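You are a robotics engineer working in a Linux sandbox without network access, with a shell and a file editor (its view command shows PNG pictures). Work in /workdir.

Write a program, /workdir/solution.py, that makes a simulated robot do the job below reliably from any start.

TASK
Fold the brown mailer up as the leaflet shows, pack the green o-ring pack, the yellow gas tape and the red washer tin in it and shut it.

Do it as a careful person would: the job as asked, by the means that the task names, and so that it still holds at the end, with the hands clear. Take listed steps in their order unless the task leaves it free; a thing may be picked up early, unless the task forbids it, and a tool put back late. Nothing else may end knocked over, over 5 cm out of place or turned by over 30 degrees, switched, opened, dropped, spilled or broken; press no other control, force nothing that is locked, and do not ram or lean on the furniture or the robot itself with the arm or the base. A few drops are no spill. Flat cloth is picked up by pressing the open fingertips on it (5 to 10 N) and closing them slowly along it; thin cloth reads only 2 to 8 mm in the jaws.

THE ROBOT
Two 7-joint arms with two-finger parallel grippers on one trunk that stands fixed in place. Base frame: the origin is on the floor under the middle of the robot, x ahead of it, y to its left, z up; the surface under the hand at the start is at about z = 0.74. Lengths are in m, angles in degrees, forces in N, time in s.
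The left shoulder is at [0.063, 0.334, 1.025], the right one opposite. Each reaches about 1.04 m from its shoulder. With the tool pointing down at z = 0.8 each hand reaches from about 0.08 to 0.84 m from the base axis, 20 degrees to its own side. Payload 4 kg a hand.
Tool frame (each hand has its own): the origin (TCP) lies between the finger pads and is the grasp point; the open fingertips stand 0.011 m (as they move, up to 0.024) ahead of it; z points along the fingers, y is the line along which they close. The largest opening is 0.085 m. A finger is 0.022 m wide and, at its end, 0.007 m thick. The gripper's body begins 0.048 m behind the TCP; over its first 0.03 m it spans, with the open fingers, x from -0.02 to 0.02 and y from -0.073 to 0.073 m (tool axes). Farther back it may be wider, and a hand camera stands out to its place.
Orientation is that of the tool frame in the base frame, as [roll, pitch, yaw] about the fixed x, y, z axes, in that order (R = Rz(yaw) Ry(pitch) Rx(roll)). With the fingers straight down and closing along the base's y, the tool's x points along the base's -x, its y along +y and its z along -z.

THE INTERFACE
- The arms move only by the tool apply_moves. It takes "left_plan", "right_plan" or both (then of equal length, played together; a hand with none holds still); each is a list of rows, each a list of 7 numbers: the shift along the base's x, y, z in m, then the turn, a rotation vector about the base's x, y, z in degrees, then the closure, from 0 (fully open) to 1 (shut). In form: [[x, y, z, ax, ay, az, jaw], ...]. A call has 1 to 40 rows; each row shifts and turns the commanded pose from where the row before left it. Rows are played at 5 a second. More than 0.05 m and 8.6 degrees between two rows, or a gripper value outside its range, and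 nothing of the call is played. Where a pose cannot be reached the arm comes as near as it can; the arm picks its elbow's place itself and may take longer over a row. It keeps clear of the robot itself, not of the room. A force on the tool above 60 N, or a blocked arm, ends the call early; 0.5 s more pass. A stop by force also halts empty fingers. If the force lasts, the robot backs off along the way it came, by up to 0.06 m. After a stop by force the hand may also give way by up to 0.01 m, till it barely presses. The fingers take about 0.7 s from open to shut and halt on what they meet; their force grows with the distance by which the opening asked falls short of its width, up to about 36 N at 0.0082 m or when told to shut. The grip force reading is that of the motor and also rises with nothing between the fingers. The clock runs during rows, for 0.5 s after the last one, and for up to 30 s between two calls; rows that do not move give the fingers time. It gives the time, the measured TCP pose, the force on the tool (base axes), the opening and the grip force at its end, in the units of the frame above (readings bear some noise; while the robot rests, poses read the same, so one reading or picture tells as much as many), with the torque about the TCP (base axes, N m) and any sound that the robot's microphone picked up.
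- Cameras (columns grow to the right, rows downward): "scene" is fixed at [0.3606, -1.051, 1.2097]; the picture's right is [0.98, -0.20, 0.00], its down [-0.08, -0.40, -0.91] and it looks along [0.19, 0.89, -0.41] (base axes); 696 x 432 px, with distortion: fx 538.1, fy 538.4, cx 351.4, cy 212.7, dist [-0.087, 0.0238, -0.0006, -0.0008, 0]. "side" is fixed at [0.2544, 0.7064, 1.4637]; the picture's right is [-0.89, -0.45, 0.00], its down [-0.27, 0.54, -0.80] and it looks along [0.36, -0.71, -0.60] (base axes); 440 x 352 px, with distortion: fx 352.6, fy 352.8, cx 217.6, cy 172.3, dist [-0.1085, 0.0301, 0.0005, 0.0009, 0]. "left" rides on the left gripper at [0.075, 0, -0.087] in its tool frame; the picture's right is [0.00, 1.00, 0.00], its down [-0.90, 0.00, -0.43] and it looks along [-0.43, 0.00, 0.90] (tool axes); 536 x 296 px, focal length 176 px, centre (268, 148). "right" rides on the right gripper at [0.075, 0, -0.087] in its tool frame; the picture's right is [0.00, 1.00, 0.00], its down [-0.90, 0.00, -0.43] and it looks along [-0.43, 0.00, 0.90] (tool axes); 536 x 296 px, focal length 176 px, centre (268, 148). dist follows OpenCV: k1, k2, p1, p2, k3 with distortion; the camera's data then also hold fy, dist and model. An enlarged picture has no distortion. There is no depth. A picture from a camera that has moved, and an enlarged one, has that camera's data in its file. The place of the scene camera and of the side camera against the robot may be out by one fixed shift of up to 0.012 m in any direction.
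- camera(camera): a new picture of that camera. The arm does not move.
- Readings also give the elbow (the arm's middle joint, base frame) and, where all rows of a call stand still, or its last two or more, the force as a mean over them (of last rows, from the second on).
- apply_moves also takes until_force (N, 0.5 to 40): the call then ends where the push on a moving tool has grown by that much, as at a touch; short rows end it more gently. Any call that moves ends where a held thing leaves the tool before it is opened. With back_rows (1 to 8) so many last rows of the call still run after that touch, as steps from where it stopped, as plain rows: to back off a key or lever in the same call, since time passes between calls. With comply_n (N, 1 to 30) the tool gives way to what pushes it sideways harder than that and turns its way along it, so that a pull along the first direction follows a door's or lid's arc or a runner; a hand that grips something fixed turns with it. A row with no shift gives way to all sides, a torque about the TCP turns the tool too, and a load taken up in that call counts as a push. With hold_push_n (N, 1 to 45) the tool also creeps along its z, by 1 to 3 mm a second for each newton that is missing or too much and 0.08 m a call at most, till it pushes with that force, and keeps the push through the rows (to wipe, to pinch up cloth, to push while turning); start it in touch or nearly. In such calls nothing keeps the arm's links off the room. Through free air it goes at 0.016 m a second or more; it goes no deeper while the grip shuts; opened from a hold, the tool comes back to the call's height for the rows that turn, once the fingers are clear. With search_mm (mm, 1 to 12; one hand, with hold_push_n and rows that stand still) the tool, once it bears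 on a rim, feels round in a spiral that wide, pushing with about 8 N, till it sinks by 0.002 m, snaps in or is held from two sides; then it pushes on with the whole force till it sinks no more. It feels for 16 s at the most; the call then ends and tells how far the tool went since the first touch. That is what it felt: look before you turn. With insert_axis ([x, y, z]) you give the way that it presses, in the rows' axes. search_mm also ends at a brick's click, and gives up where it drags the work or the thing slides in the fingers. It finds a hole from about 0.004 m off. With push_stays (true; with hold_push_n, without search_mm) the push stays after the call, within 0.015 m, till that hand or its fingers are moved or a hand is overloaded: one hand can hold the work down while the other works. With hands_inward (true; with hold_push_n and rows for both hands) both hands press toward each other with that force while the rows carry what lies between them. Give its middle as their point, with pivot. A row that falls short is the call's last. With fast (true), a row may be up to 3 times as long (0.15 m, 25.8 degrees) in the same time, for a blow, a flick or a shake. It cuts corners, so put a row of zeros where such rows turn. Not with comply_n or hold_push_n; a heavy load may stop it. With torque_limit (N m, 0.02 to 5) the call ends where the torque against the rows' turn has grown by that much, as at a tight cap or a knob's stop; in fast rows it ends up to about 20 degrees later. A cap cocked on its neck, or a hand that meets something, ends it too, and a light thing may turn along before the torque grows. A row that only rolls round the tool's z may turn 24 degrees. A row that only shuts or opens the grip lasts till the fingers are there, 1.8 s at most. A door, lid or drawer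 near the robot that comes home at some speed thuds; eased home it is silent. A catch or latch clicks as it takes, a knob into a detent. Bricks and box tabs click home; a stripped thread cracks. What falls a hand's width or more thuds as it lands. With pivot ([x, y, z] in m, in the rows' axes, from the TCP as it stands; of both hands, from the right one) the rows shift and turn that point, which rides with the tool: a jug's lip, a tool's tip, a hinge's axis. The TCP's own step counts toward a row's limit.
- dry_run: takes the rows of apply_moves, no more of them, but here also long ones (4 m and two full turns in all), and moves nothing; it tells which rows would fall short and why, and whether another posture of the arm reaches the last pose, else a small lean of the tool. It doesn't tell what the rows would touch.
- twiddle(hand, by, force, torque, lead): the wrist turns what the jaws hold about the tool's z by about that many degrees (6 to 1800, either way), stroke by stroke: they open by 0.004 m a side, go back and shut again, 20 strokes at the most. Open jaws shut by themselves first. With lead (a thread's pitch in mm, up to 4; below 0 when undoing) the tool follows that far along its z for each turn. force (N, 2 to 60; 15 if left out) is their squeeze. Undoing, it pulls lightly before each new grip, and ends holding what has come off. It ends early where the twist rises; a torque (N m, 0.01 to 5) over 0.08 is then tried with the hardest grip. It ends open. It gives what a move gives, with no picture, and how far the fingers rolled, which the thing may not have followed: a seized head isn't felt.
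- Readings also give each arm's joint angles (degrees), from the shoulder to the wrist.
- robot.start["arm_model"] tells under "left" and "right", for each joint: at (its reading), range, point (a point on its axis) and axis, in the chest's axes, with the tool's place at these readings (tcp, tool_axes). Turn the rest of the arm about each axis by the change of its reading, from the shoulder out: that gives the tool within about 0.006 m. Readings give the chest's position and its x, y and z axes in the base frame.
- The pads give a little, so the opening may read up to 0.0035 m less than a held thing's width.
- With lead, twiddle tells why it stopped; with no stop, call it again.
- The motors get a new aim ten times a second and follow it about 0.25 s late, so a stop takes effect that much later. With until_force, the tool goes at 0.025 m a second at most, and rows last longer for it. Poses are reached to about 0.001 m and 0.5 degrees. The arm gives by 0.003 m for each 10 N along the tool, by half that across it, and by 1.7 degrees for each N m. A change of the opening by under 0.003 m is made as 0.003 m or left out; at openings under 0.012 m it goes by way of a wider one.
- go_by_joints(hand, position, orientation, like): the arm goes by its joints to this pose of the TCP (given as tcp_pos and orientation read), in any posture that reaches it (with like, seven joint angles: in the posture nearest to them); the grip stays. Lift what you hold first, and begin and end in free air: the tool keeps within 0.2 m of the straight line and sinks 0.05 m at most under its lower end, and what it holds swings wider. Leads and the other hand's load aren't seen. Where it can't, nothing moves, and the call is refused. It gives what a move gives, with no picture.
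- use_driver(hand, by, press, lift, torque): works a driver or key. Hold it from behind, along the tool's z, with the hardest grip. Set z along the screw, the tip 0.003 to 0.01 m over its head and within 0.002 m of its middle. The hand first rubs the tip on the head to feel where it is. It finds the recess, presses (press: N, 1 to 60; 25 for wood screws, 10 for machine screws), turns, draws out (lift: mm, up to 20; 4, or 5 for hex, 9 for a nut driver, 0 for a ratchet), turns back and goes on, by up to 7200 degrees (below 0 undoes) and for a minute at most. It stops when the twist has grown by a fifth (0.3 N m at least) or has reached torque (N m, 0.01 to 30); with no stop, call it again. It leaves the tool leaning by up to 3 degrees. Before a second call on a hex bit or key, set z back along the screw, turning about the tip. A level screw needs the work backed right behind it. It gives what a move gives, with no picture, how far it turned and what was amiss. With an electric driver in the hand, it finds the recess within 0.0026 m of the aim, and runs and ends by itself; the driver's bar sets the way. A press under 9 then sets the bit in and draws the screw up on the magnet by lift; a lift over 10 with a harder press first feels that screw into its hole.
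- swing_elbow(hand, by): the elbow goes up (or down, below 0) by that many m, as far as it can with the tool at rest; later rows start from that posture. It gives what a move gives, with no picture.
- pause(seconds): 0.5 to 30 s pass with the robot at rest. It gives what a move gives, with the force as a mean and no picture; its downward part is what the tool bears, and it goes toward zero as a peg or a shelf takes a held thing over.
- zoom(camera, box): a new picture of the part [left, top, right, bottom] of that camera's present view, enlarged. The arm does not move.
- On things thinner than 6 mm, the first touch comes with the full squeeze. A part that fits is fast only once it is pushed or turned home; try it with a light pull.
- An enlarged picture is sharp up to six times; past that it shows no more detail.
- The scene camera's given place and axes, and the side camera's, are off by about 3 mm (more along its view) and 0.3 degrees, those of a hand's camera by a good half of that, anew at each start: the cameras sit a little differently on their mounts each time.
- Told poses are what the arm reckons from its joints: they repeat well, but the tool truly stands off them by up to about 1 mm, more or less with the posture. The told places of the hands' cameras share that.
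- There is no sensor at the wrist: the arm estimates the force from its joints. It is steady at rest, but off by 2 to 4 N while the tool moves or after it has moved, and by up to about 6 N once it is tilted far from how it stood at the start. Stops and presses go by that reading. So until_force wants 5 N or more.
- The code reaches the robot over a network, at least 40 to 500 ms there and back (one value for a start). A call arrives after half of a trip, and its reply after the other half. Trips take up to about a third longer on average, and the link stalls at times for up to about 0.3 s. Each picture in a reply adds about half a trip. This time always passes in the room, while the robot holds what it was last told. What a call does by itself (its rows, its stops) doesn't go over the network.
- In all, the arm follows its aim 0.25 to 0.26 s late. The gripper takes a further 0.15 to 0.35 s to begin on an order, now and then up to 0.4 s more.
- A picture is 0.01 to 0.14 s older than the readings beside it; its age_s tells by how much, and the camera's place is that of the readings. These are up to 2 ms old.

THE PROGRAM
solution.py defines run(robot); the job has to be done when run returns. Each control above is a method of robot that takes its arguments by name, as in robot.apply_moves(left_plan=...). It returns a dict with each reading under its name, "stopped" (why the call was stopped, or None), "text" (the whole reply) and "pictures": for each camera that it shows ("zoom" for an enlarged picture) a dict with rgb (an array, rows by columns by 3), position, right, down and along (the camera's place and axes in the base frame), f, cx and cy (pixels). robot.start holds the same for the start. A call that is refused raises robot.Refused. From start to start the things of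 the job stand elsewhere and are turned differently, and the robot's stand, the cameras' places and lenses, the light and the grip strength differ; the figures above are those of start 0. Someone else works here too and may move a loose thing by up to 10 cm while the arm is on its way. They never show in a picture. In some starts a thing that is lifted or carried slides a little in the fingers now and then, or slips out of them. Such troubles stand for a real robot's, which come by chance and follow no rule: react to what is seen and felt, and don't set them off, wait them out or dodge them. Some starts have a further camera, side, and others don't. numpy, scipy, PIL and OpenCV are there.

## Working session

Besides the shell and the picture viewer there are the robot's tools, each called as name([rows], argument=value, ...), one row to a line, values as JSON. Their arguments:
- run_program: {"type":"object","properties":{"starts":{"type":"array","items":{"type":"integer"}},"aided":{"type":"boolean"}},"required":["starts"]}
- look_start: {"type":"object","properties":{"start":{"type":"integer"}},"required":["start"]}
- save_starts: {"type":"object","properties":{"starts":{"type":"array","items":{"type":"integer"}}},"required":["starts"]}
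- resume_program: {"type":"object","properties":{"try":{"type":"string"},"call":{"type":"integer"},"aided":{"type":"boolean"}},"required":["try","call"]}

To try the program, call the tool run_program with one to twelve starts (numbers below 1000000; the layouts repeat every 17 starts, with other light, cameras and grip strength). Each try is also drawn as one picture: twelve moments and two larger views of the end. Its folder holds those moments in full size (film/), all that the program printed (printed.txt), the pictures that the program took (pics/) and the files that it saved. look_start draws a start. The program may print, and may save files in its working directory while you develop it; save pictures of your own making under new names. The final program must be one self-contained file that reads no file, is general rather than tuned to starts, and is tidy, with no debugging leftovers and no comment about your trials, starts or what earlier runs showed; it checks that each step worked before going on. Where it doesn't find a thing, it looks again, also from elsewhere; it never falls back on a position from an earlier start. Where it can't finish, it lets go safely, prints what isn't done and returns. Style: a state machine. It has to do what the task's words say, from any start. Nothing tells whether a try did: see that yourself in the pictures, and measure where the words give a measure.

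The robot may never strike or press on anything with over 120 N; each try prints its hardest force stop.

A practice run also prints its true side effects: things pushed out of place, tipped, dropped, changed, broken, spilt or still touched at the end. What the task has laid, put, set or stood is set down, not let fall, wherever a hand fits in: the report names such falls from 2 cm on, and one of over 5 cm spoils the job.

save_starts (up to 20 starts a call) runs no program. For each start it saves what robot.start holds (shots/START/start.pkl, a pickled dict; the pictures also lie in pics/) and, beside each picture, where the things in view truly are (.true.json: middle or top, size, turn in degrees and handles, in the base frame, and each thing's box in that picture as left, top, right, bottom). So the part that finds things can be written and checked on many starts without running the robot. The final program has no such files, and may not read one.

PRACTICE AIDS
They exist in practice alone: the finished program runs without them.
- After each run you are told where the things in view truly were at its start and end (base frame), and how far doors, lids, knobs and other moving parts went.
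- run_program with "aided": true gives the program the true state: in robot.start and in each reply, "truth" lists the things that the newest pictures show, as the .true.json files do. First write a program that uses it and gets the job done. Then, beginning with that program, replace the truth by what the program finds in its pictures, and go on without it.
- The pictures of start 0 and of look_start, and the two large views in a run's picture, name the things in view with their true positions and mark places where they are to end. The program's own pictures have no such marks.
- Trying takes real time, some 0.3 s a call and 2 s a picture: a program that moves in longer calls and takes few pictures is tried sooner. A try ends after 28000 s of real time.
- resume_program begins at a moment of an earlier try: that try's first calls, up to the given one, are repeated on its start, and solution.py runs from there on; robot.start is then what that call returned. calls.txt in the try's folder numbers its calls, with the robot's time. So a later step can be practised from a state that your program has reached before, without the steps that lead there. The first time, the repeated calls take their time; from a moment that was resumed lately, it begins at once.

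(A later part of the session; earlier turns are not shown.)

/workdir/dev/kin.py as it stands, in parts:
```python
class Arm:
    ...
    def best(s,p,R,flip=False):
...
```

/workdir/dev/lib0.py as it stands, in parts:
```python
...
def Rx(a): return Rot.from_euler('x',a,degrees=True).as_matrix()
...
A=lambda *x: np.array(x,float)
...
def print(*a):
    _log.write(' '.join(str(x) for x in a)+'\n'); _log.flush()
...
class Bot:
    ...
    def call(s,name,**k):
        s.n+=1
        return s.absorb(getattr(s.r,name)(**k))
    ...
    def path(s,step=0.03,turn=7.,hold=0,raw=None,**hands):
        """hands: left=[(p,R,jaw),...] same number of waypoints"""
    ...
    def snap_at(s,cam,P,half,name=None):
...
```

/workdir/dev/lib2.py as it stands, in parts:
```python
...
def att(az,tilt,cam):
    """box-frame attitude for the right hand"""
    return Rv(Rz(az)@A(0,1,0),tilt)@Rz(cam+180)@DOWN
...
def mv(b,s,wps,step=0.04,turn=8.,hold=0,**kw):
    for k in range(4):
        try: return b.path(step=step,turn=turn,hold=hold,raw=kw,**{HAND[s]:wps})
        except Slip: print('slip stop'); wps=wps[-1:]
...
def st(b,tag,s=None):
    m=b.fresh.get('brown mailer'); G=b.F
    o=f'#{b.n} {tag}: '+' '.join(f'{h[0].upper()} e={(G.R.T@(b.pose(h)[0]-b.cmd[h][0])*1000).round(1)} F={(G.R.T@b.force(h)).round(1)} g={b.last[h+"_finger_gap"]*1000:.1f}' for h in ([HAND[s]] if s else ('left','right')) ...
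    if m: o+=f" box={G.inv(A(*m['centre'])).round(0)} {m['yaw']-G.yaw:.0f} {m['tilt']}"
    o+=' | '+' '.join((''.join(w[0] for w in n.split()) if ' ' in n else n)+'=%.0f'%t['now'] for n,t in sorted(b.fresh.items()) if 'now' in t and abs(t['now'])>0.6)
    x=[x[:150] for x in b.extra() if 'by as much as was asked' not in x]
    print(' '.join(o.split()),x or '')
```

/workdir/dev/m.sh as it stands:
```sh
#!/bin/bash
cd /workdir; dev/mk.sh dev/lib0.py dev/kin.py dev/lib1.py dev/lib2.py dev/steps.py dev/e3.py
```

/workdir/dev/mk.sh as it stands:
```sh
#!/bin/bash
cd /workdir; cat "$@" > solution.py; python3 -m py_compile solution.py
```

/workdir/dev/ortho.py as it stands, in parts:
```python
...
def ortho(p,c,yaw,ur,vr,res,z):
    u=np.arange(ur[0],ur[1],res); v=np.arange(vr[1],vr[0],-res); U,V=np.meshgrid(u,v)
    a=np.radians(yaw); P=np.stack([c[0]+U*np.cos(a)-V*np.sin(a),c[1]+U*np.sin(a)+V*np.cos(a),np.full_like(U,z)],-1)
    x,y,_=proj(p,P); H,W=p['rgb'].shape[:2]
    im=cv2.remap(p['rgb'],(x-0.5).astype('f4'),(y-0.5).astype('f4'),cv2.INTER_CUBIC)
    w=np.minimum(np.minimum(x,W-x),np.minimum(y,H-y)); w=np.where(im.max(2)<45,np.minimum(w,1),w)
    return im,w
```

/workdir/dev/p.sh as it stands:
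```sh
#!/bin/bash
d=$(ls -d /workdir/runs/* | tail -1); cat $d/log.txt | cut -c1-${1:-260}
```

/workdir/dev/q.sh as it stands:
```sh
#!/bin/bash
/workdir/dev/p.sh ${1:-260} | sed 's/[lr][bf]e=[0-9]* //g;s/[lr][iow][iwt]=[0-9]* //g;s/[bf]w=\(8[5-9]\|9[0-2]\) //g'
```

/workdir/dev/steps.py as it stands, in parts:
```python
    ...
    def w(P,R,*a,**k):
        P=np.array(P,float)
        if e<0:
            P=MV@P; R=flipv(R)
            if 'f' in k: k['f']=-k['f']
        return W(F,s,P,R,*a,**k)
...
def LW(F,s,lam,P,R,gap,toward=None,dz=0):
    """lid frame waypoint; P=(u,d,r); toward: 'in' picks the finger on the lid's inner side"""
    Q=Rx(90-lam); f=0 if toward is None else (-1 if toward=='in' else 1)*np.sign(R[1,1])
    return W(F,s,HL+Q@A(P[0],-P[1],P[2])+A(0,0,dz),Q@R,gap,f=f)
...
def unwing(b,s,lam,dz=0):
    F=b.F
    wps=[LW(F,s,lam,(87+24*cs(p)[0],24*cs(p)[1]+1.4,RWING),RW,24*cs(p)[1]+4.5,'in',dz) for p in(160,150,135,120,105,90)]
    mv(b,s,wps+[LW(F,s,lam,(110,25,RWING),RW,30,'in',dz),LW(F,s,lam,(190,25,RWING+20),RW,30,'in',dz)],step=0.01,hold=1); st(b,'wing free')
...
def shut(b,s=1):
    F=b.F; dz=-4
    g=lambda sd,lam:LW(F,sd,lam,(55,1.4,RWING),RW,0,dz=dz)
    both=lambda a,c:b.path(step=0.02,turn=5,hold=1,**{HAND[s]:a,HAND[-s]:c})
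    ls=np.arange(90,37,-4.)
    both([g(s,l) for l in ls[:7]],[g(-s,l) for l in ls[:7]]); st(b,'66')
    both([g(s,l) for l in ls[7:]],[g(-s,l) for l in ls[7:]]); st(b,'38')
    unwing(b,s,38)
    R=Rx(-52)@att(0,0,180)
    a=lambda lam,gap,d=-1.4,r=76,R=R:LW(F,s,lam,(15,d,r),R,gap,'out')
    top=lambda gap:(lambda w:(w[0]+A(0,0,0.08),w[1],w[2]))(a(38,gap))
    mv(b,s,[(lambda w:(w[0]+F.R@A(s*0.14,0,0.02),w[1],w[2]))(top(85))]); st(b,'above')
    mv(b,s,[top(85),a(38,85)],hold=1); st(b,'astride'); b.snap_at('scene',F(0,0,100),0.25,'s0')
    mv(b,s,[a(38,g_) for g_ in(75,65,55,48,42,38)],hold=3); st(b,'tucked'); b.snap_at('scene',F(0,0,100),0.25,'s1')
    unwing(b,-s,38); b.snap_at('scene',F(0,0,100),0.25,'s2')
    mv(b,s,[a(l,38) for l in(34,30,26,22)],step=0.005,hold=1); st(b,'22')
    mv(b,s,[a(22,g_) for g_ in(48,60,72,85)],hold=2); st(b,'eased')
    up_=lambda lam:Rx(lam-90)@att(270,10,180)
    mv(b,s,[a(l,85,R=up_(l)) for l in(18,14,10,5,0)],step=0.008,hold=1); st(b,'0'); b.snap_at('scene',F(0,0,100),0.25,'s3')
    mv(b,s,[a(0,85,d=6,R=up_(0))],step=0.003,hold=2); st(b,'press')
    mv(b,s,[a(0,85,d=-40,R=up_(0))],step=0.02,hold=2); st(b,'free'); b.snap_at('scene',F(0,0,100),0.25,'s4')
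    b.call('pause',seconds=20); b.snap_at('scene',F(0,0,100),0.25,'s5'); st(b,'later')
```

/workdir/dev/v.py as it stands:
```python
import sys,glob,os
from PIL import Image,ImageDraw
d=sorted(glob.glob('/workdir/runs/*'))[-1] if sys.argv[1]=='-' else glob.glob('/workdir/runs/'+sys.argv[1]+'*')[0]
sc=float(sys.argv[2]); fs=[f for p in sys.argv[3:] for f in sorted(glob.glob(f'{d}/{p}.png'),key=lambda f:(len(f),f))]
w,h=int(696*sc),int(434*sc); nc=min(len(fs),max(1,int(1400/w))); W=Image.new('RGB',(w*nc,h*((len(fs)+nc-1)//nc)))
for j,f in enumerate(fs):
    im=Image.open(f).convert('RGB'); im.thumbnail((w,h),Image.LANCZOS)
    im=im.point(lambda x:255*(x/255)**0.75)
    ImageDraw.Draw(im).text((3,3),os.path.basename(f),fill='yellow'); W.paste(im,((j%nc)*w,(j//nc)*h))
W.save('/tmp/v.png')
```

```bash
cd /workdir; dev/q.sh; python3 dev/v.py - 0.66 's?'
```

```text
#1 66: L e=[-0.2 -0.6 4.5] F=[-3.9 1.1 7.4] g=7.2 R e=[ 0. -0.4 4.7] F=[2.8 0.4 5.9] g=7.6 box=[-0. 3. 1.] 0 0 | llw=172 lid=22 rlw=172 tf=82 
#2 38: L e=[-0.5 -1.1 3.9] F=[-3.5 0.7 7.8] g=7.2 R e=[ 0. -1.1 3.9] F=[ 2.7 -0.5 4.7] g=7.6 box=[-0. 3. 2.] 0 0 | llw=172 lid=51 rlw=172 tf=82 
#3 wing free: L e=[ 1. -0.6 3.3] F=[-1.2 2.5 7.3] g=7.2 R e=[-0.4 -0.8 1. ] F=[ 1. -0.5 -1.5] g=28.8 box=[1. 4. 1.] 0 0 | llw=172 lid=51 rlw=101 tf=82 
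#4 above: L e=[ 1.2 -0.6 3.3] F=[-1. 2.5 7.3] g=7.2 R e=[-0.7 -0.3 -0.1] F=[ 0. -1.2 -0.6] g=85.3 box=[2. 4. 2.] 0 0 | llw=172 lid=51 rlw=101 tf=81 
#5 astride: L e=[ 1.2 -0.7 3.1] F=[-0.8 2.4 6.6] g=7.2 R e=[-1.2 0.1 1.6] F=[ 0.4 -1.8 -1.3] g=85.3 box=[2. 4. 2.] 0 0 | llw=172 lid=51 rlw=101 tf=81 
slip stop
#9 tucked: L e=[ 1.4 -0. 3.4] F=[-0.9 4.3 0.8] g=7.2 R e=[-0.7 -0.1 -0.2] F=[ 1.3 -3.7 2. ] g=38.4 box=[2. 5. 1.] 1 0 | llw=172 lid=51 rlw=101 tf=109 
#11 wing free: L e=[ 2.1 -0.7 3.5] F=[-0.4 2.7 0.8] g=28.4 R e=[-0.2 0.1 -0.1] F=[-0.4 -1.7 2.6] g=38.8 box=[1. 7. 1.] 0 0 | llw=103 lid=52 rlw=101 tf=105 
#13 22: L e=[ 2. -1. 3.6] F=[-0.6 2.8 1. ] g=28.4 R e=[-0.2 4.1 11.6] F=[ 2.8 -0.4 18.4] g=40.8 box=[1. 8. 1.] 0 0 | llw=103 lid=57 rlw=101 tf=102 
#14 eased: L e=[ 2. -0.8 3.5] F=[-0.5 2.8 1. ] g=28.4 R e=[ 0. 0.1 -0.2] F=[ 0.8 -2.4 2. ] g=85.3 box=[2. 5. 1.] 0 0 | llw=103 lid=67 rlw=101 tf=81 
#15 0: L e=[ 2. -0.8 3.5] F=[-0.4 2.6 1.1] g=28.4 R e=[-0.2 1.9 3.3] F=[ 0.1 -1.4 7.3] g=86.0 box=[1. 3. 1.] 0 0 | llw=103 lid=85 rlw=101 tf=63 
#17 press: L e=[ 2. -0.9 3.6] F=[-0.4 2.6 1. ] g=28.4 R e=[-0.3 4.7 7.7] F=[ 2.8 0.6 14.8] g=86.8 box=[1. 3. 1.] 0 0 | llw=103 lid=86 rlw=101 tf=56 
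#18 free: L e=[ 2. -0.8 3.5] F=[-0.5 2.6 1. ] g=28.4 R e=[ 0.1 0.2 -0.6] F=[-0.3 -1.1 0.5] g=85.3 box=[ 2. -7. 1.] 0 0 | llw=103 lid=58 rlw=101 tf=65 
#21 later: L e=[ 2. -0.7 3.5] F=[-0.4 2.6 1. ] g=28.4 R e=[ 0. 0.2 -0.8] F=[-0.7 -1. 0.3] g=85.3 box=[ 2. -7. 1.] 0 0 | llw=103 lid=59 rlw=101 tf=65 
```

View /tmp/v.png

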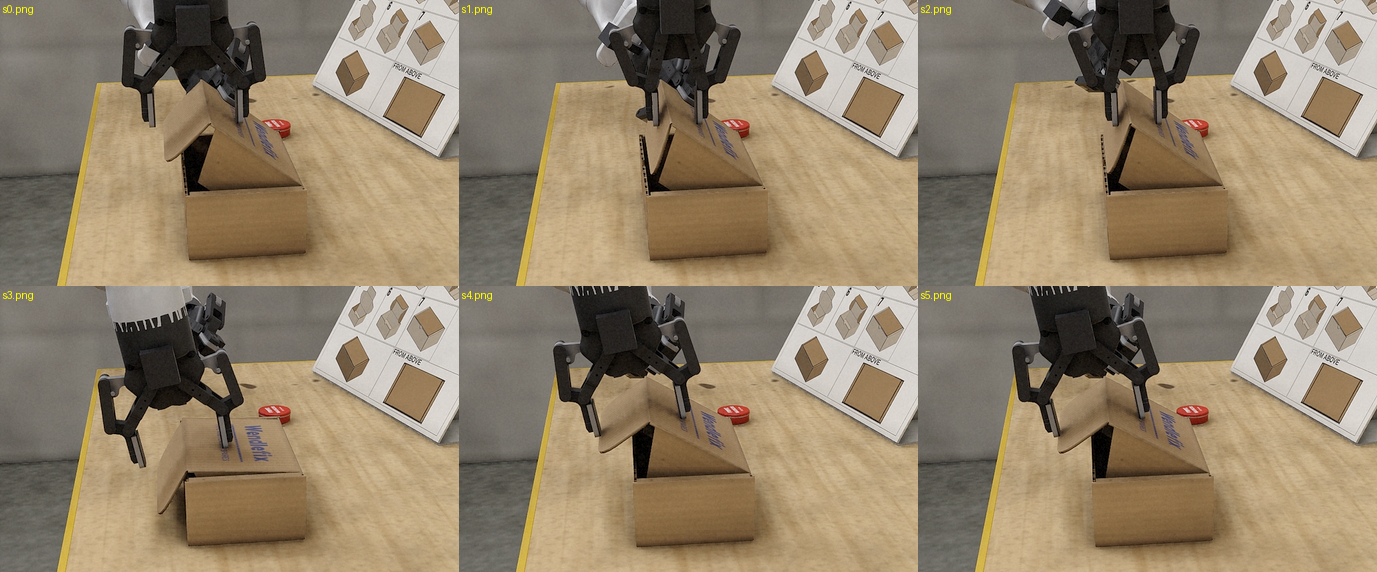

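```bash
cd /workdir; python3 - <<'E'
s=open('dev/steps.py').read()
i=s.index("    R=Rx(-52)@att(0,0,180)")
s=s[:i]+'''    R=Rx(-52)@att(0,0,180); G=52
    a=lambda lam,gap,d=-1.4,r=55,R=R:LW(F,s,lam,(15,d,r),R,gap,'out')
    top=lambda gap:(lambda w:(w[0]+A(0,0,0.08),w[1],w[2]))(a(38,gap,r=76))
    mv(b,s,[(lambda w:(w[0]+F.R@A(s*0.14,0,0.02),w[1],w[2]))(top(85))]); st(b,'above')
    mv(b,s,[top(85),a(38,85,r=76),a(38,70,r=76),a(38,85)],hold=1); st(b,'astride')
    mv(b,s,[a(38,g_) for g_ in(75,65,58,G)],hold=3); st(b,'tucked'); b.snap_at('scene',F(0,0,100),0.25,'s1')
    unwing(b,-s,38); b.snap_at('scene',F(0,0,100),0.25,'s2')
    mv(b,s,[a(l,G) for l in(34,30,26,22)],step=0.005,hold=1); st(b,'22'); b.snap_at('scene',F(0,0,100),0.25,'s2b')
    mv(b,s,[a(22,g_) for g_ in(60,72,85)],hold=2); st(b,'eased')
    up_=lambda lam:Rx(lam-90)@att(270,0,180)
    mv(b,s,[a(l,85,R=up_(l),r=55) for l in(18,14,10,5,0)],step=0.008,hold=1); st(b,'0'); b.snap_at('scene',F(0,0,100),0.25,'s3')
    mv(b,s,[a(0,85,d=6,R=up_(0))],step=0.003,hold=2); st(b,'press')
    mv(b,s,[a(0,85,d=-90,R=up_(0))],step=0.02,hold=2); st(b,'free'); b.snap_at('scene',F(0,0,100),0.25,'s4')
    b.call('pause',seconds=20); b.snap_at('scene',F(0,0,100),0.25,'s5'); st(b,'later')
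'''
open('dev/steps.py','w').write(s)
E
dev/m.sh
```

```text
(no output)
```

resume_program(try="038_start1", call=242, aided=true)

```text
start 1: the program ran to its end; ended at 660 s after 22 calls; force stops 0; side effects: none; picture: runs/042_start1/film.png
truly, at the start (base frame, m): brown mailer middle [0.564, -0.061, 0.741], turned -89.0 degrees; green o-ring pack middle [0.703, -0.289, 0.748], turned 65.0 degrees; brown mailer inside top [0.568, -0.061, 0.743], turned -89.0 degrees; yellow gas tape middle [0.573, -0.407, 0.748], turned -91.0 degrees; red washer tin middle [0.624, 0.303, 0.748], turned 99.0 degrees; brown mailer left front ear middle [0.469, 0.058, 0.741], turned to -0.0 degrees (shut 90.0, open 0.0); brown mailer left outer wall middle [0.561, 0.072, 0.741], turned to -0.0 degrees (shut 90.0, open 0.0); brown mailer left wall top middle [0.56, 0.11, 0.741], turned to 0.0 degrees (shut 90.0, open 0.0); brown mailer left inner wall middle [0.559, 0.147, 0.741], turned to 0.0 degrees (shut 90.0, open 0.0); brown mailer front wall middle [0.47, -0.063, 0.741], turned to 0.0 degrees (shut 90.0, open 0.0); brown mailer right inner wall middle [0.568, -0.269, 0.741], turned to 0.0 degrees (shut 90.0, open 0.0); brown mailer right front ear middle [0.474, -0.184, 0.741], turned to -0.0 degrees (shut 90.0, open 0.0); brown mailer right wall top middle [0.568, -0.232, 0.741], turned to 0.0 degrees (shut 90.0, open 0.0); brown mailer right outer wall middle [0.567, -0.194, 0.741], turned to -0.0 degrees (shut 90.0, open 0.0); brown mailer left back ear middle [0.653, 0.062, 0.741], turned to 0.0 degrees (shut 90.0, open 0.0); brown mailer back wall middle [0.657, -0.059, 0.741], turned to -0.0 degrees (shut 90.0, open 0.0)
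truly, at the end (base frame, m): brown mailer middle [0.543, 0.005, 0.741], turned -91.0 degrees; green o-ring pack middle [0.703, -0.289, 0.748], turned 65.0 degrees; brown mailer inside top [0.547, 0.005, 0.743], turned -91.0 degrees; yellow gas tape middle [0.573, -0.407, 0.748], turned -91.0 degrees; red washer tin middle [0.624, 0.303, 0.748], turned 99.0 degrees; brown mailer lid middle [0.543, 0.005, 0.808], turned to 91.1 degrees (shut 90.0, open 0.0); brown mailer left wall top middle [0.545, 0.1, 0.811], turned to 86.1 degrees (shut 90.0, open 0.0); brown mailer right wall top middle [0.542, -0.09, 0.811], turned to 81.7 degrees (shut 90.0, open 0.0); brown mailer front wall middle [0.484, 0.006, 0.776], turned to 89.2 degrees (shut 90.0, open 0.0); brown mailer tuck flap middle [0.487, 0.006, 0.775], turned to 88.5 degrees (shut 90.0, open 0.0); brown mailer left outer wall middle [0.545, 0.103, 0.776], turned to 89.6 degrees (shut 90.0, open 0.0); brown mailer left inner wall middle [0.545, 0.096, 0.777], turned to 93.3 degrees (shut 90.0, open 0.0); brown mailer left lid wing middle [0.545, 0.086, 0.783], turned to 103.1 degrees (shut 90.0, open 0.0); brown mailer right inner wall middle [0.542, -0.087, 0.778], turned to 97.7 degrees (shut 90.0, open 0.0); brown mailer right outer wall middle [0.541, -0.094, 0.776], turned to 89.7 degrees (shut 90.0, open 0.0); brown mailer back wall middle [0.601, 0.004, 0.776], turned to 91.1 degrees (shut 90.0, open 0.0)
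truly, parts that move: brown mailer left front ear turns from 90 (shut) to 0 (open) degrees: -0 at the start, -0 to 89.5 on the way, 89.5 at the end; brown mailer left outer wall turns from 90 (shut) to 0 (open) degrees: -0 at the start, -0 to 89.6 on the way, 89.6 at the end; brown mailer left wall top turns from 90 (shut) to 0 (open) degrees: 0 at the start, 0 to 86.2 on the way, 86.1 at the end; brown mailer left inner wall turns from 90 (shut) to 0 (open) degrees: 0 at the start, 0 to 93.3 on the way, 93.3 at the end; brown mailer front wall turns from 90 (shut) to 0 (open) degrees: 0 at the start, 0 to 90.5 on the way, 89.2 at the end; brown mailer right inner wall turns from 90 (shut) to 0 (open) degrees: 0 at the start, 0 to 97.7 on the way, 97.7 at the end; brown mailer right front ear turns from 90 (shut) to 0 (open) degrees: -0 at the start, -0 to -0 on the way, -0 at the end; brown mailer right wall top turns from 90 (shut) to 0 (open) degrees: 0 at the start, 0 to 81.7 on the way, 81.7 at the end
```

```bash
cd /workdir; dev/q.sh; python3 dev/v.py - 0.66 's?*'
```

```text
#1 66: L e=[-0.2 -0.5 4.4] F=[-4.3 1.7 6.6] g=7.2 R e=[-0.1 -0.4 4.6] F=[2.2 0.6 6.2] g=7.6 box=[-0. 3. 1.] 0 0 | llw=172 lid=22 rlw=172 tf=82 
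#2 38: L e=[-0.6 -1. 3.6] F=[-3.5 0.8 8. ] g=7.2 R e=[-0.1 -1.2 3.6] F=[ 2.9 -0.2 4.5] g=7.6 box=[-0. 3. 2.] 0 0 | llw=172 lid=51 rlw=172 tf=82 
#3 wing free: L e=[ 1. -0.4 3.3] F=[-1. 2. 8.4] g=7.2 R e=[-0.6 -0.4 1.1] F=[ 1. -0.4 -1.3] g=28.8 box=[1. 4. 2.] 0 0 | llw=172 lid=51 rlw=101 tf=82 
#4 above: L e=[ 1.2 -0.5 3.3] F=[-0.5 2.5 8. ] g=7.2 R e=[-0.8 0. 1.3] F=[ 0.6 -0.9 -0.2] g=85.3 box=[2. 4. 2.] 0 0 | llw=172 lid=51 rlw=101 tf=82 
#5 astride: L e=[ 0.9 -0.6 3.2] F=[-1. 2.8 7.5] g=7.2 R e=[-0.5 -0.9 0.8] F=[-0.6 -1. -0.4] g=85.3 box=[1. 4. 1.] 0 0 | llw=172 lid=51 rlw=101 tf=82 
#6 tucked: L e=[1.1 0.1 3.8] F=[0.3 4.1 7.8] g=7.2 R e=[-0.3 -2.7 0.9] F=[ 1. -5.3 0.6] g=54.5 box=[2. 5. 2.] 1 0 | llw=172 lid=51 rlw=101 tf=115 
slip stop
#10 wing free: L e=[-0.7 -0.3 0.1] F=[-0.2 2.4 0.6] g=28.8 R e=[-0.6 0.1 4. ] F=[ 0.8 -1.8 1.2] g=50.8 box=[-4. 10. 1.] 2 0 | llw=103 lid=52 rlw=101 tf=112 
slip stop
#13 22: L e=[-0.4 -0.4 -0. ] F=[-0.3 2.4 0.6] g=28.8 R e=[-0.2 -0.2 0.6] F=[ 0.4 -1.6 2.4] g=52.0 box=[-3. 15. 1.] 0 0 | llw=103 lid=69 rlw=101 tf=105 
#15 eased: L e=[-0.4 -0.4 -0. ] F=[-0.4 2.4 0.6] g=28.8 R e=[-0.3 0.2 0.7] F=[ 0.3 -0.3 2.2] g=85.3 box=[-3. 12. 1.] 0 0 | llw=103 lid=68 rlw=101 tf=105 
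#16 0: L e=[-0.4 -0.4 -0. ] F=[-0.3 2.7 1. ] g=28.8 R e=[-0.7 -0.5 1.9] F=[-0.2 -4. 3.9] g=85.6 box=[-4. 8. 1.] 0 0 | llw=103 lid=87 rlw=101 tf=92 
#18 press: L e=[-0.4 -0.4 0.1] F=[-0.4 2.7 0.8] g=28.8 R e=[-0.8 1.4 3.6] F=[ 1.4 -0.5 6.1] g=86.0 box=[-4. 8. 1.] 0 0 | llw=103 lid=91 rlw=101 tf=88 
#19 free: L e=[-0.4 -0.4 -0. ] F=[-0.4 2.7 0.8] g=28.8 R e=[-0.3 -0.1 0.4] F=[ 1.2 -2.7 0.8] g=85.3 box=[-4. 8. 1.] 0 0 | llw=103 lid=91 rlw=101 tf=88 
#22 later: L e=[-0.4 -0.4 -0. ] F=[-0.4 2.7 0.9] g=28.8 R e=[-0.2 -0.1 0.3] F=[ 1. -2.8 0.3] g=85.3 box=[-4. 8. 1.] 0 0 | llw=103 lid=91 rlw=101 tf=88 
```

View /tmp/v.png

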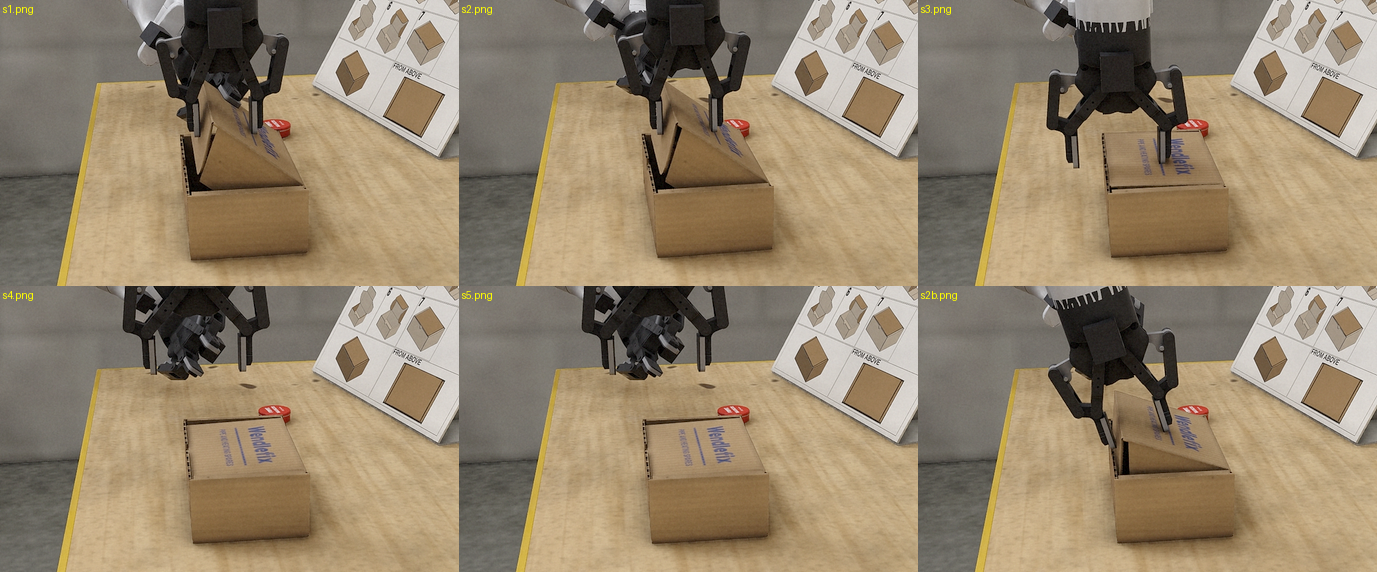

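```bash
cd /workdir
ls shots/0 shots/0/pics; python3 - <<'E'
from PIL import Image
W=Image.new('RGB',(4*400,4*248))
for k in range(16):
    im=Image.open(f'shots/{k}/pics/000_scene.png').resize((400,248),Image.LANCZOS); W.paste(im,((k%4)*400,(k//4)*248))
W.save('/tmp/v.png')
W=Image.new('RGB',(3*536,4*296))
for j,k in enumerate([0,2,3,5,6,7,8,10,11,13,14,16]):
    im=Image.open(f'shots/{k}/pics/000_left.png'); W.paste(im,((j%3)*536,(j//3)*296))
W.save('/tmp/w.png')
E
```

```text
shots/0:
pics
start.pkl

shots/0/pics:
000_left.json
000_left.png
000_left.true.json
000_right.json
000_right.png
000_right.true.json
000_scene.json
000_scene.png
000_scene.true.json
000_side.json
000_side.png
000_side.true.json
```

View /tmp/v.png

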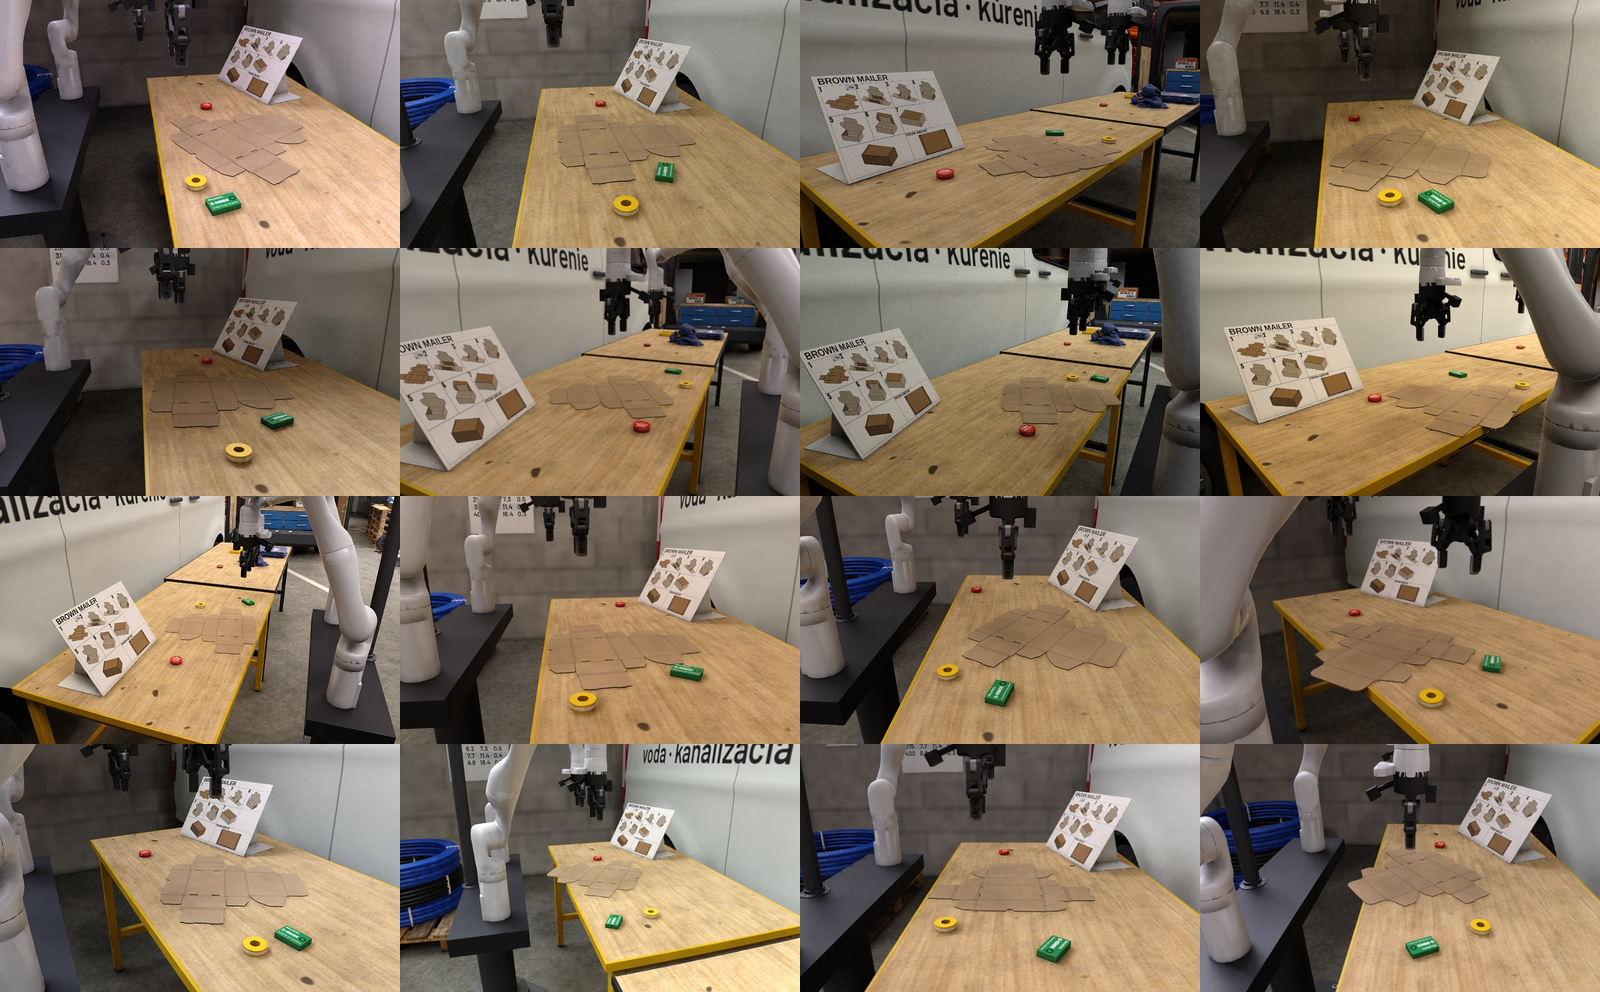

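View /tmp/w.png

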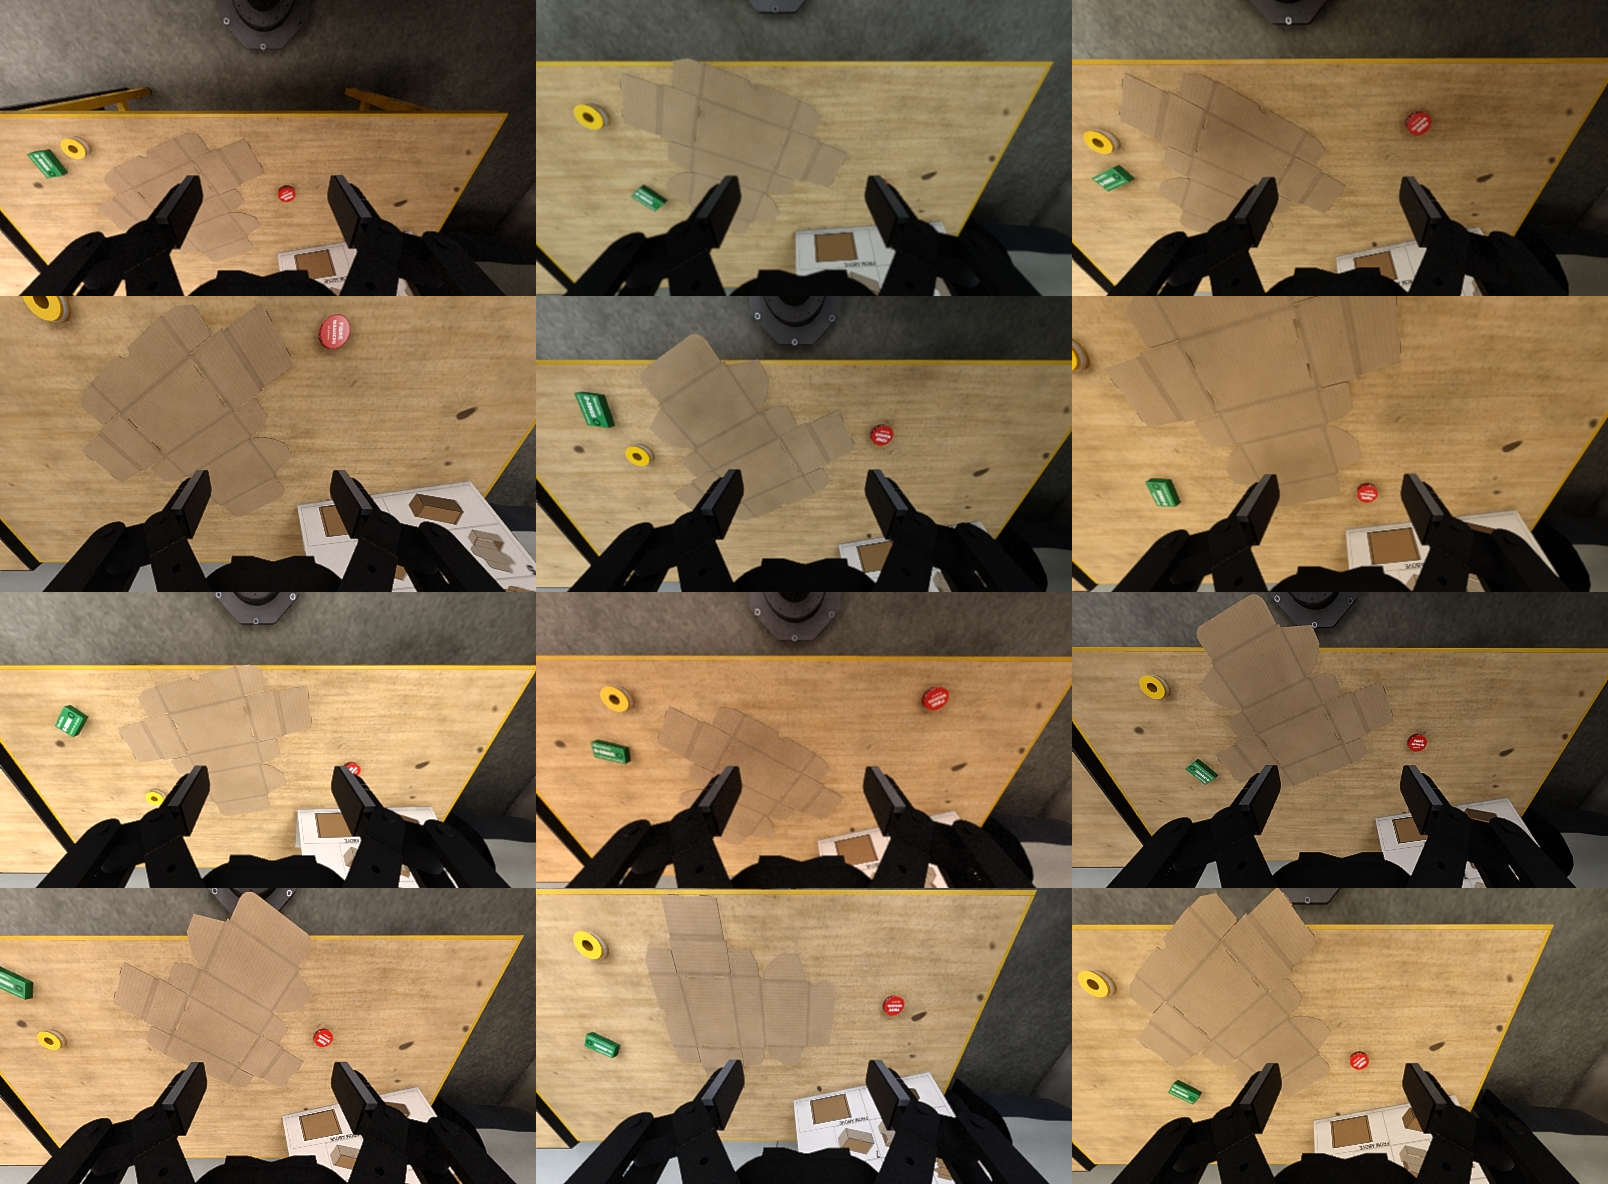

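```bash
cd /workdir; cat dev/ortho.py; ls runs | head -50; ls runs/004*/ | head -40; ls runs/004*/pics | head -30; cat shots/1/pics/000_left.json; python3 - <<'E'
import json
t=json.load(open('/workdir/shots/1/pics/000_left.true.json'))
print(type(t))
for x in (t if isinstance(t,list) else t['things']): print(x)
E
```

```text
import numpy as np, cv2, pickle
def proj(p,P):
    d=P-p['position']; z=d@p['along']; x=d@p['right']/z; y=d@p['down']/z
    if 'dist' in p:
        k1,k2,p1,p2,k3=p['dist']; r2=x*x+y*y; s=1+k1*r2+k2*r2*r2+k3*r2**3
        x,y=x*s+2*p1*x*y+p2*(r2+2*x*x),y*s+p1*(r2+2*y*y)+2*p2*x*y
    return p['cx']+p['f']*x,p['cy']+p.get('fy',p['f'])*y,z
def ortho(p,c,yaw,ur,vr,res,z):
    u=np.arange(ur[0],ur[1],res); v=np.arange(vr[1],vr[0],-res); U,V=np.meshgrid(u,v)
    a=np.radians(yaw); P=np.stack([c[0]+U*np.cos(a)-V*np.sin(a),c[1]+U*np.sin(a)+V*np.cos(a),np.full_like(U,z)],-1)
    x,y,_=proj(p,P); H,W=p['rgb'].shape[:2]
    im=cv2.remap(p['rgb'],(x-0.5).astype('f4'),(y-0.5).astype('f4'),cv2.INTER_CUBIC)
    w=np.minimum(np.minimum(x,W-x),np.minimum(y,H-y)); w=np.where(im.max(2)<45,np.minimum(w,1),w)
    return im,w
002_start2
003_start1
004_start1
005_start1
006_start1
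007_start1
008_start1
009_start1
010_start1
011_start1
012_start1
013_start1
014_start1
015_start1
016_start1
017_start1
018_start1
019_start1
020_start1
021_start1
022_start1
023_start1
024_start1
025_start1
026_start1
027_start1
028_start1
029_start1
030_start1
031_start1
032_start1
033_start1
034_start1
035_start1
036_start1
037_start1
038_start1
039_start1
040_start1
041_start1
042_start1
calls.txt
film
film.png
g0.pkl
g0.png
g1.pkl
g1.png
g2.pkl
g2.png
g3.pkl
g3.png
g4.pkl
g4.png
g5.pkl
g5.png
pics
printed.txt
solution.py
z0.pkl
z0.png
z1.pkl
z1.png
z2.pkl
z2.png
z3.pkl
z3.png
z4.pkl
z4.png
z5.pkl
z5.png
z6.pkl
z6.png
z7.pkl
z7.png
000_left.json
000_left.png
000_right.json
000_right.png
000_scene.json
000_scene.png
000_side.json
000_side.png
003_zoom.json
003_zoom.png
006_zoom.json
006_zoom.png
008_zoom.json
008_zoom.png
010_zoom.json
010_zoom.png
013_zoom.json
013_zoom.png
015_zoom.json
015_zoom.png
017_zoom.json
017_zoom.png
019_zoom.json
019_zoom.png
022_zoom.json
022_zoom.png
024_zoom.json
024_zoom.png
025_zoom.json
025_zoom.png
{"position": [0.3796, 0.0697, 1.1535], "right": [0.0011, 1.0, -0.0005], "down": [0.9028, -0.0008, 0.4302], "along": [0.4302, -0.0009, -0.9028], "f": 175.8, "cx": 268.0, "cy": 148.0, "age_s": 0.032}<class 'dict'>
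{'name': 'brown mailer', 'centre': [0.564, -0.061, 0.741], 'size': [0.196, 0.118, 0.003], 'yaw': -89.0, 'tilt': 0, 'foot_top_z': [0.74, 0.743], 'box': [172, 119, 256, 164]}
{'name': 'green o-ring pack', 'centre': [0.703, -0.289, 0.748], 'size': [0.07, 0.044, 0.016], 'yaw': 65.0, 'tilt': 0, 'foot_top_z': [0.74, 0.756], 'box': [127, 177, 158, 200]}
{'name': 'brown mailer inside', 'top': [0.568, -0.061, 0.743], 'size': [0.152, 0.091], 'yaw': -89.0}
{'name': 'yellow gas tape', 'centre': [0.573, -0.407, 0.748], 'size': [0.052, 0.052, 0.017], 'yaw': -91.0, 'tilt': 0, 'foot_top_z': [0.74, 0.757], 'box': [66, 137, 94, 158]}
{'name': 'red washer tin', 'centre': [0.624, 0.303, 0.748], 'size': [0.048, 0.048, 0.016], 'yaw': 99.0, 'tilt': 0, 'foot_top_z': [0.74, 0.756], 'box': [346, 156, 366, 174]}
{'name': 'brown mailer left front ear', 'centre': [0.469, 0.058, 0.741], 'handles': [[0.472, 0.079, 0.741]], 'moves': 'turns', 'axis': [1.0, 0.02, 0.0], 'pivot': [0.467, 0.032, 0.741], 'now': -0.0, 'shut_open': [90.0, 0.0], 'box': [251, 91, 275, 119]}
{'name': 'brown mailer left outer wall', 'centre': [0.561, 0.072, 0.741], 'moves': 'turns', 'axis': [1.0, 0.02, 0.0], 'pivot': [0.561, 0.037, 0.741], 'now': -0.0, 'shut_open': [90.0, 0.0], 'box': [254, 118, 283, 163]}
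{'name': 'brown mailer left wall top', 'centre': [0.56, 0.11, 0.741], 'moves': 'turns', 'axis': [1.0, 0.02, 0.0], 'pivot': [0.56, 0.106, 0.741], 'now': 0.0, 'shut_open': [90.0, 0.0], 'box': [282, 120, 285, 161]}
{'name': 'brown mailer left inner wall', 'centre': [0.559, 0.147, 0.741], 'handles': [[0.558, 0.173, 0.741]], 'moves': 'turns', 'axis': [1.0, 0.02, 0.0], 'pivot': [0.56, 0.113, 0.741], 'now': 0.0, 'shut_open': [90.0, 0.0], 'box': [285, 120, 314, 161]}
{'name': 'brown mailer front wall', 'centre': [0.47, -0.063, 0.741], 'moves': 'turns', 'axis': [-0.02, 1.0, 0.0], 'pivot': [0.505, -0.062, 0.741], 'now': 0.0, 'shut_open': [90.0, 0.0], 'box': [165, 90, 253, 122]}
{'name': 'brown mailer right inner wall', 'centre': [0.568, -0.269, 0.741], 'handles': [[0.569, -0.295, 0.741]], 'moves': 'turns', 'axis': [-1.0, -0.02, 0.0], 'pivot': [0.568, -0.235, 0.741], 'now': 0.0, 'shut_open': [90.0, 0.0], 'box': [115, 124, 155, 164]}
{'name': 'brown mailer right front ear', 'centre': [0.474, -0.184, 0.741], 'handles': [[0.479, -0.205, 0.741]], 'moves': 'turns', 'axis': [-1.0, -0.02, 0.0], 'pivot': [0.472, -0.158, 0.741], 'now': -0.0, 'shut_open': [90.0, 0.0], 'box': [144, 93, 173, 121]}
{'name': 'brown mailer right wall top', 'centre': [0.568, -0.232, 0.741], 'moves': 'turns', 'axis': [-1.0, -0.02, 0.0], 'pivot': [0.568, -0.228, 0.741], 'now': 0.0, 'shut_open': [90.0, 0.0], 'box': [142, 123, 158, 164]}
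{'name': 'brown mailer right outer wall', 'centre': [0.567, -0.194, 0.741], 'moves': 'turns', 'axis': [-1.0, -0.02, 0.0], 'pivot': [0.566, -0.159, 0.741], 'now': -0.0, 'shut_open': [90.0, 0.0], 'box': [143, 121, 183, 165]}
{'name': 'brown mailer left back ear', 'centre': [0.653, 0.062, 0.741], 'handles': [[0.649, 0.083, 0.741]], 'moves': 'turns', 'axis': [1.0, 0.02, 0.0], 'pivot': [0.656, 0.036, 0.741], 'now': 0.0, 'shut_open': [90.0, 0.0], 'box': [255, 163, 276, 183]}
{'name': 'brown mailer back wall', 'centre': [0.657, -0.059, 0.741], 'moves': 'turns', 'axis': [0.02, -1.0, 0.0], 'pivot': [0.623, -0.06, 0.741], 'now': -0.0, 'shut_open': [90.0, 0.0], 'box': [185, 163, 257, 185]}
```

```bash
cd /workdir; python3 - <<'E'
import sys,pickle,numpy as np,cv2,glob,json
sys.path.insert(0,'dev'); from ortho import *
from PIL import Image
ps=[pickle.load(open(f,'rb')) for f in sorted(glob.glob('runs/004_start1/z?.pkl'))]
for p in ps: print(p['rgb'].shape,np.round(p['position'],3),np.round(p['along'],2),round(p['f']),p['cx'],p['cy'])
acc=0;ws=0;best=None
for p in ps:
    im,w=ortho(p,(0.564,-0.061),-89,(-0.01,0.26),(-0.14,0.32),0.0004,0.7428)
    if best is None: best=im.copy(); bw=w
    else: m=w>bw; best[m]=im[m]; bw=np.maximum(bw,w)
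im=np.clip((best.astype(float)-best.mean((0,1)))*2+150,0,255).astype('u1').copy()
for u in range(0,260,20):
    x=int((u+10)/0.4); cv2.line(im,(x,0),(x,8),(0,0,255)); cv2.putText(im,str(u),(x-8,20),0,0.35,(0,0,255))
for v in range(-140,320,20):
    y=int((320-v)/0.4); cv2.line(im,(0,y),(8,y),(0,0,255)); cv2.putText(im,str(v),(10,y+4),0,0.35,(0,0,255))
Image.fromarray(im).save('/tmp/v.png')
for k in range(17):
    T={}
    for f in glob.glob(f'shots/{k}/pics/*.true.json'):
        for x in json.load(open(f))['things']: T[x['name']]=x
    g=lambda n:'%.3f %.3f %4.0f'%(*T[n]['centre'][:2],T[n]['yaw'])
    print(k,'|',g('brown mailer'),T['brown mailer']['size'][:2],'|',g('green o-ring pack'),'|',g('yellow gas tape')[:13],'|',g('red washer tin')[:12],{n[13:]:t['now'] for n,t in T.items() if abs(t.get('now',0))>0.15})
E
```

```text
(296, 536, 3) [ 0.423 -0.2    0.986] [ 0.43 -0.   -0.9 ] 400 268.0 268.7
(296, 536, 3) [ 0.424 -0.06   0.986] [ 0.43 -0.   -0.9 ] 400 268.0 268.7
(296, 536, 3) [0.423 0.08  0.986] [ 0.43 -0.   -0.9 ] 400 268.0 268.7
(296, 536, 3) [0.564 0.04  0.986] [ 0.43 -0.   -0.9 ] 400 268.0 268.7
(296, 536, 3) [ 0.564 -0.161  0.987] [ 0.43  0.   -0.9 ] 400 268.0 268.7
(296, 536, 3) [ 0.672 -0.145  0.986] [ 0.43  0.   -0.9 ] 400 268.0 268.7
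(296, 536, 3) [ 0.671 -0.139  0.985] [ 0.44 -0.   -0.9 ] 400 268.0 268.7
(296, 536, 3) [ 0.672 -0.138  0.984] [ 0.44 -0.   -0.9 ] 400 268.0 268.7
0 | 0.611 -0.229  -64 [0.196, 0.118] | 0.522 -0.520   10 | 0.477 -0.429  | 0.615 0.069  {}
1 | 0.564 -0.061  -89 [0.196, 0.118] | 0.703 -0.289   65 | 0.573 -0.407  | 0.624 0.303  {}
2 | 0.605 -0.011 -111 [0.196, 0.118] | 0.770 -0.272   40 | 0.552 -0.306  | 0.735 0.322  {}
3 | 0.595 0.028 -122 [0.196, 0.118] | 0.650 -0.289  113 | 0.555 -0.258  | 0.517 0.404  {}
4 | 0.557 -0.058  -98 [0.196, 0.118] | 0.724 -0.319 -162 | 0.584 -0.442  | 0.679 0.296  {}
5 | 0.553 -0.094  -57 [0.196, 0.118] | 0.472 -0.456  171 | 0.377 -0.252  | 0.418 0.199  {}
6 | 0.557 -0.071  118 [0.196, 0.118] | 0.395 -0.395   -8 | 0.502 -0.344  | 0.451 0.218  {}
7 | 0.454 -0.003  -77 [0.196, 0.118] | 0.718 -0.259  176 | 0.434 -0.293  | 0.719 0.205  {}
8 | 0.545 -0.075  -78 [0.196, 0.118] | 0.526 -0.423  136 | 0.769 -0.281  | 0.669 0.294  {}
9 | 0.493 -0.208  -88 [0.196, 0.118] | 0.696 -0.411  -35 | 0.443 -0.513  | 0.677 0.335  {}
10 | 0.574 -0.075 -123 [0.196, 0.118] | 0.509 -0.420   73 | 0.381 -0.346  | 0.379 0.319  {}
11 | 0.565 0.026  114 [0.196, 0.118] | 0.668 -0.266 -145 | 0.431 -0.293  | 0.573 0.335  {}
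12 | 0.592 -0.067 -122 [0.196, 0.118] | 0.608 -0.434  -80 | 0.514 -0.419  | 0.504 0.266  {}
13 | 0.573 -0.060   58 [0.196, 0.118] | 0.441 -0.497   58 | 0.582 -0.479  | 0.579 0.216  {}
14 | 0.552 0.018   -2 [0.196, 0.118] | 0.638 -0.297 -124 | 0.397 -0.201  | 0.526 0.468  {}
15 | 0.565 0.131  126 [0.196, 0.118] | 0.529 -0.301 -154 | 0.684 -0.218  | 0.616 0.371  {}
16 | 0.532 -0.113  -53 [0.196, 0.118] | 0.797 -0.276   49 | 0.504 -0.343  | 0.693 0.203  {}
```

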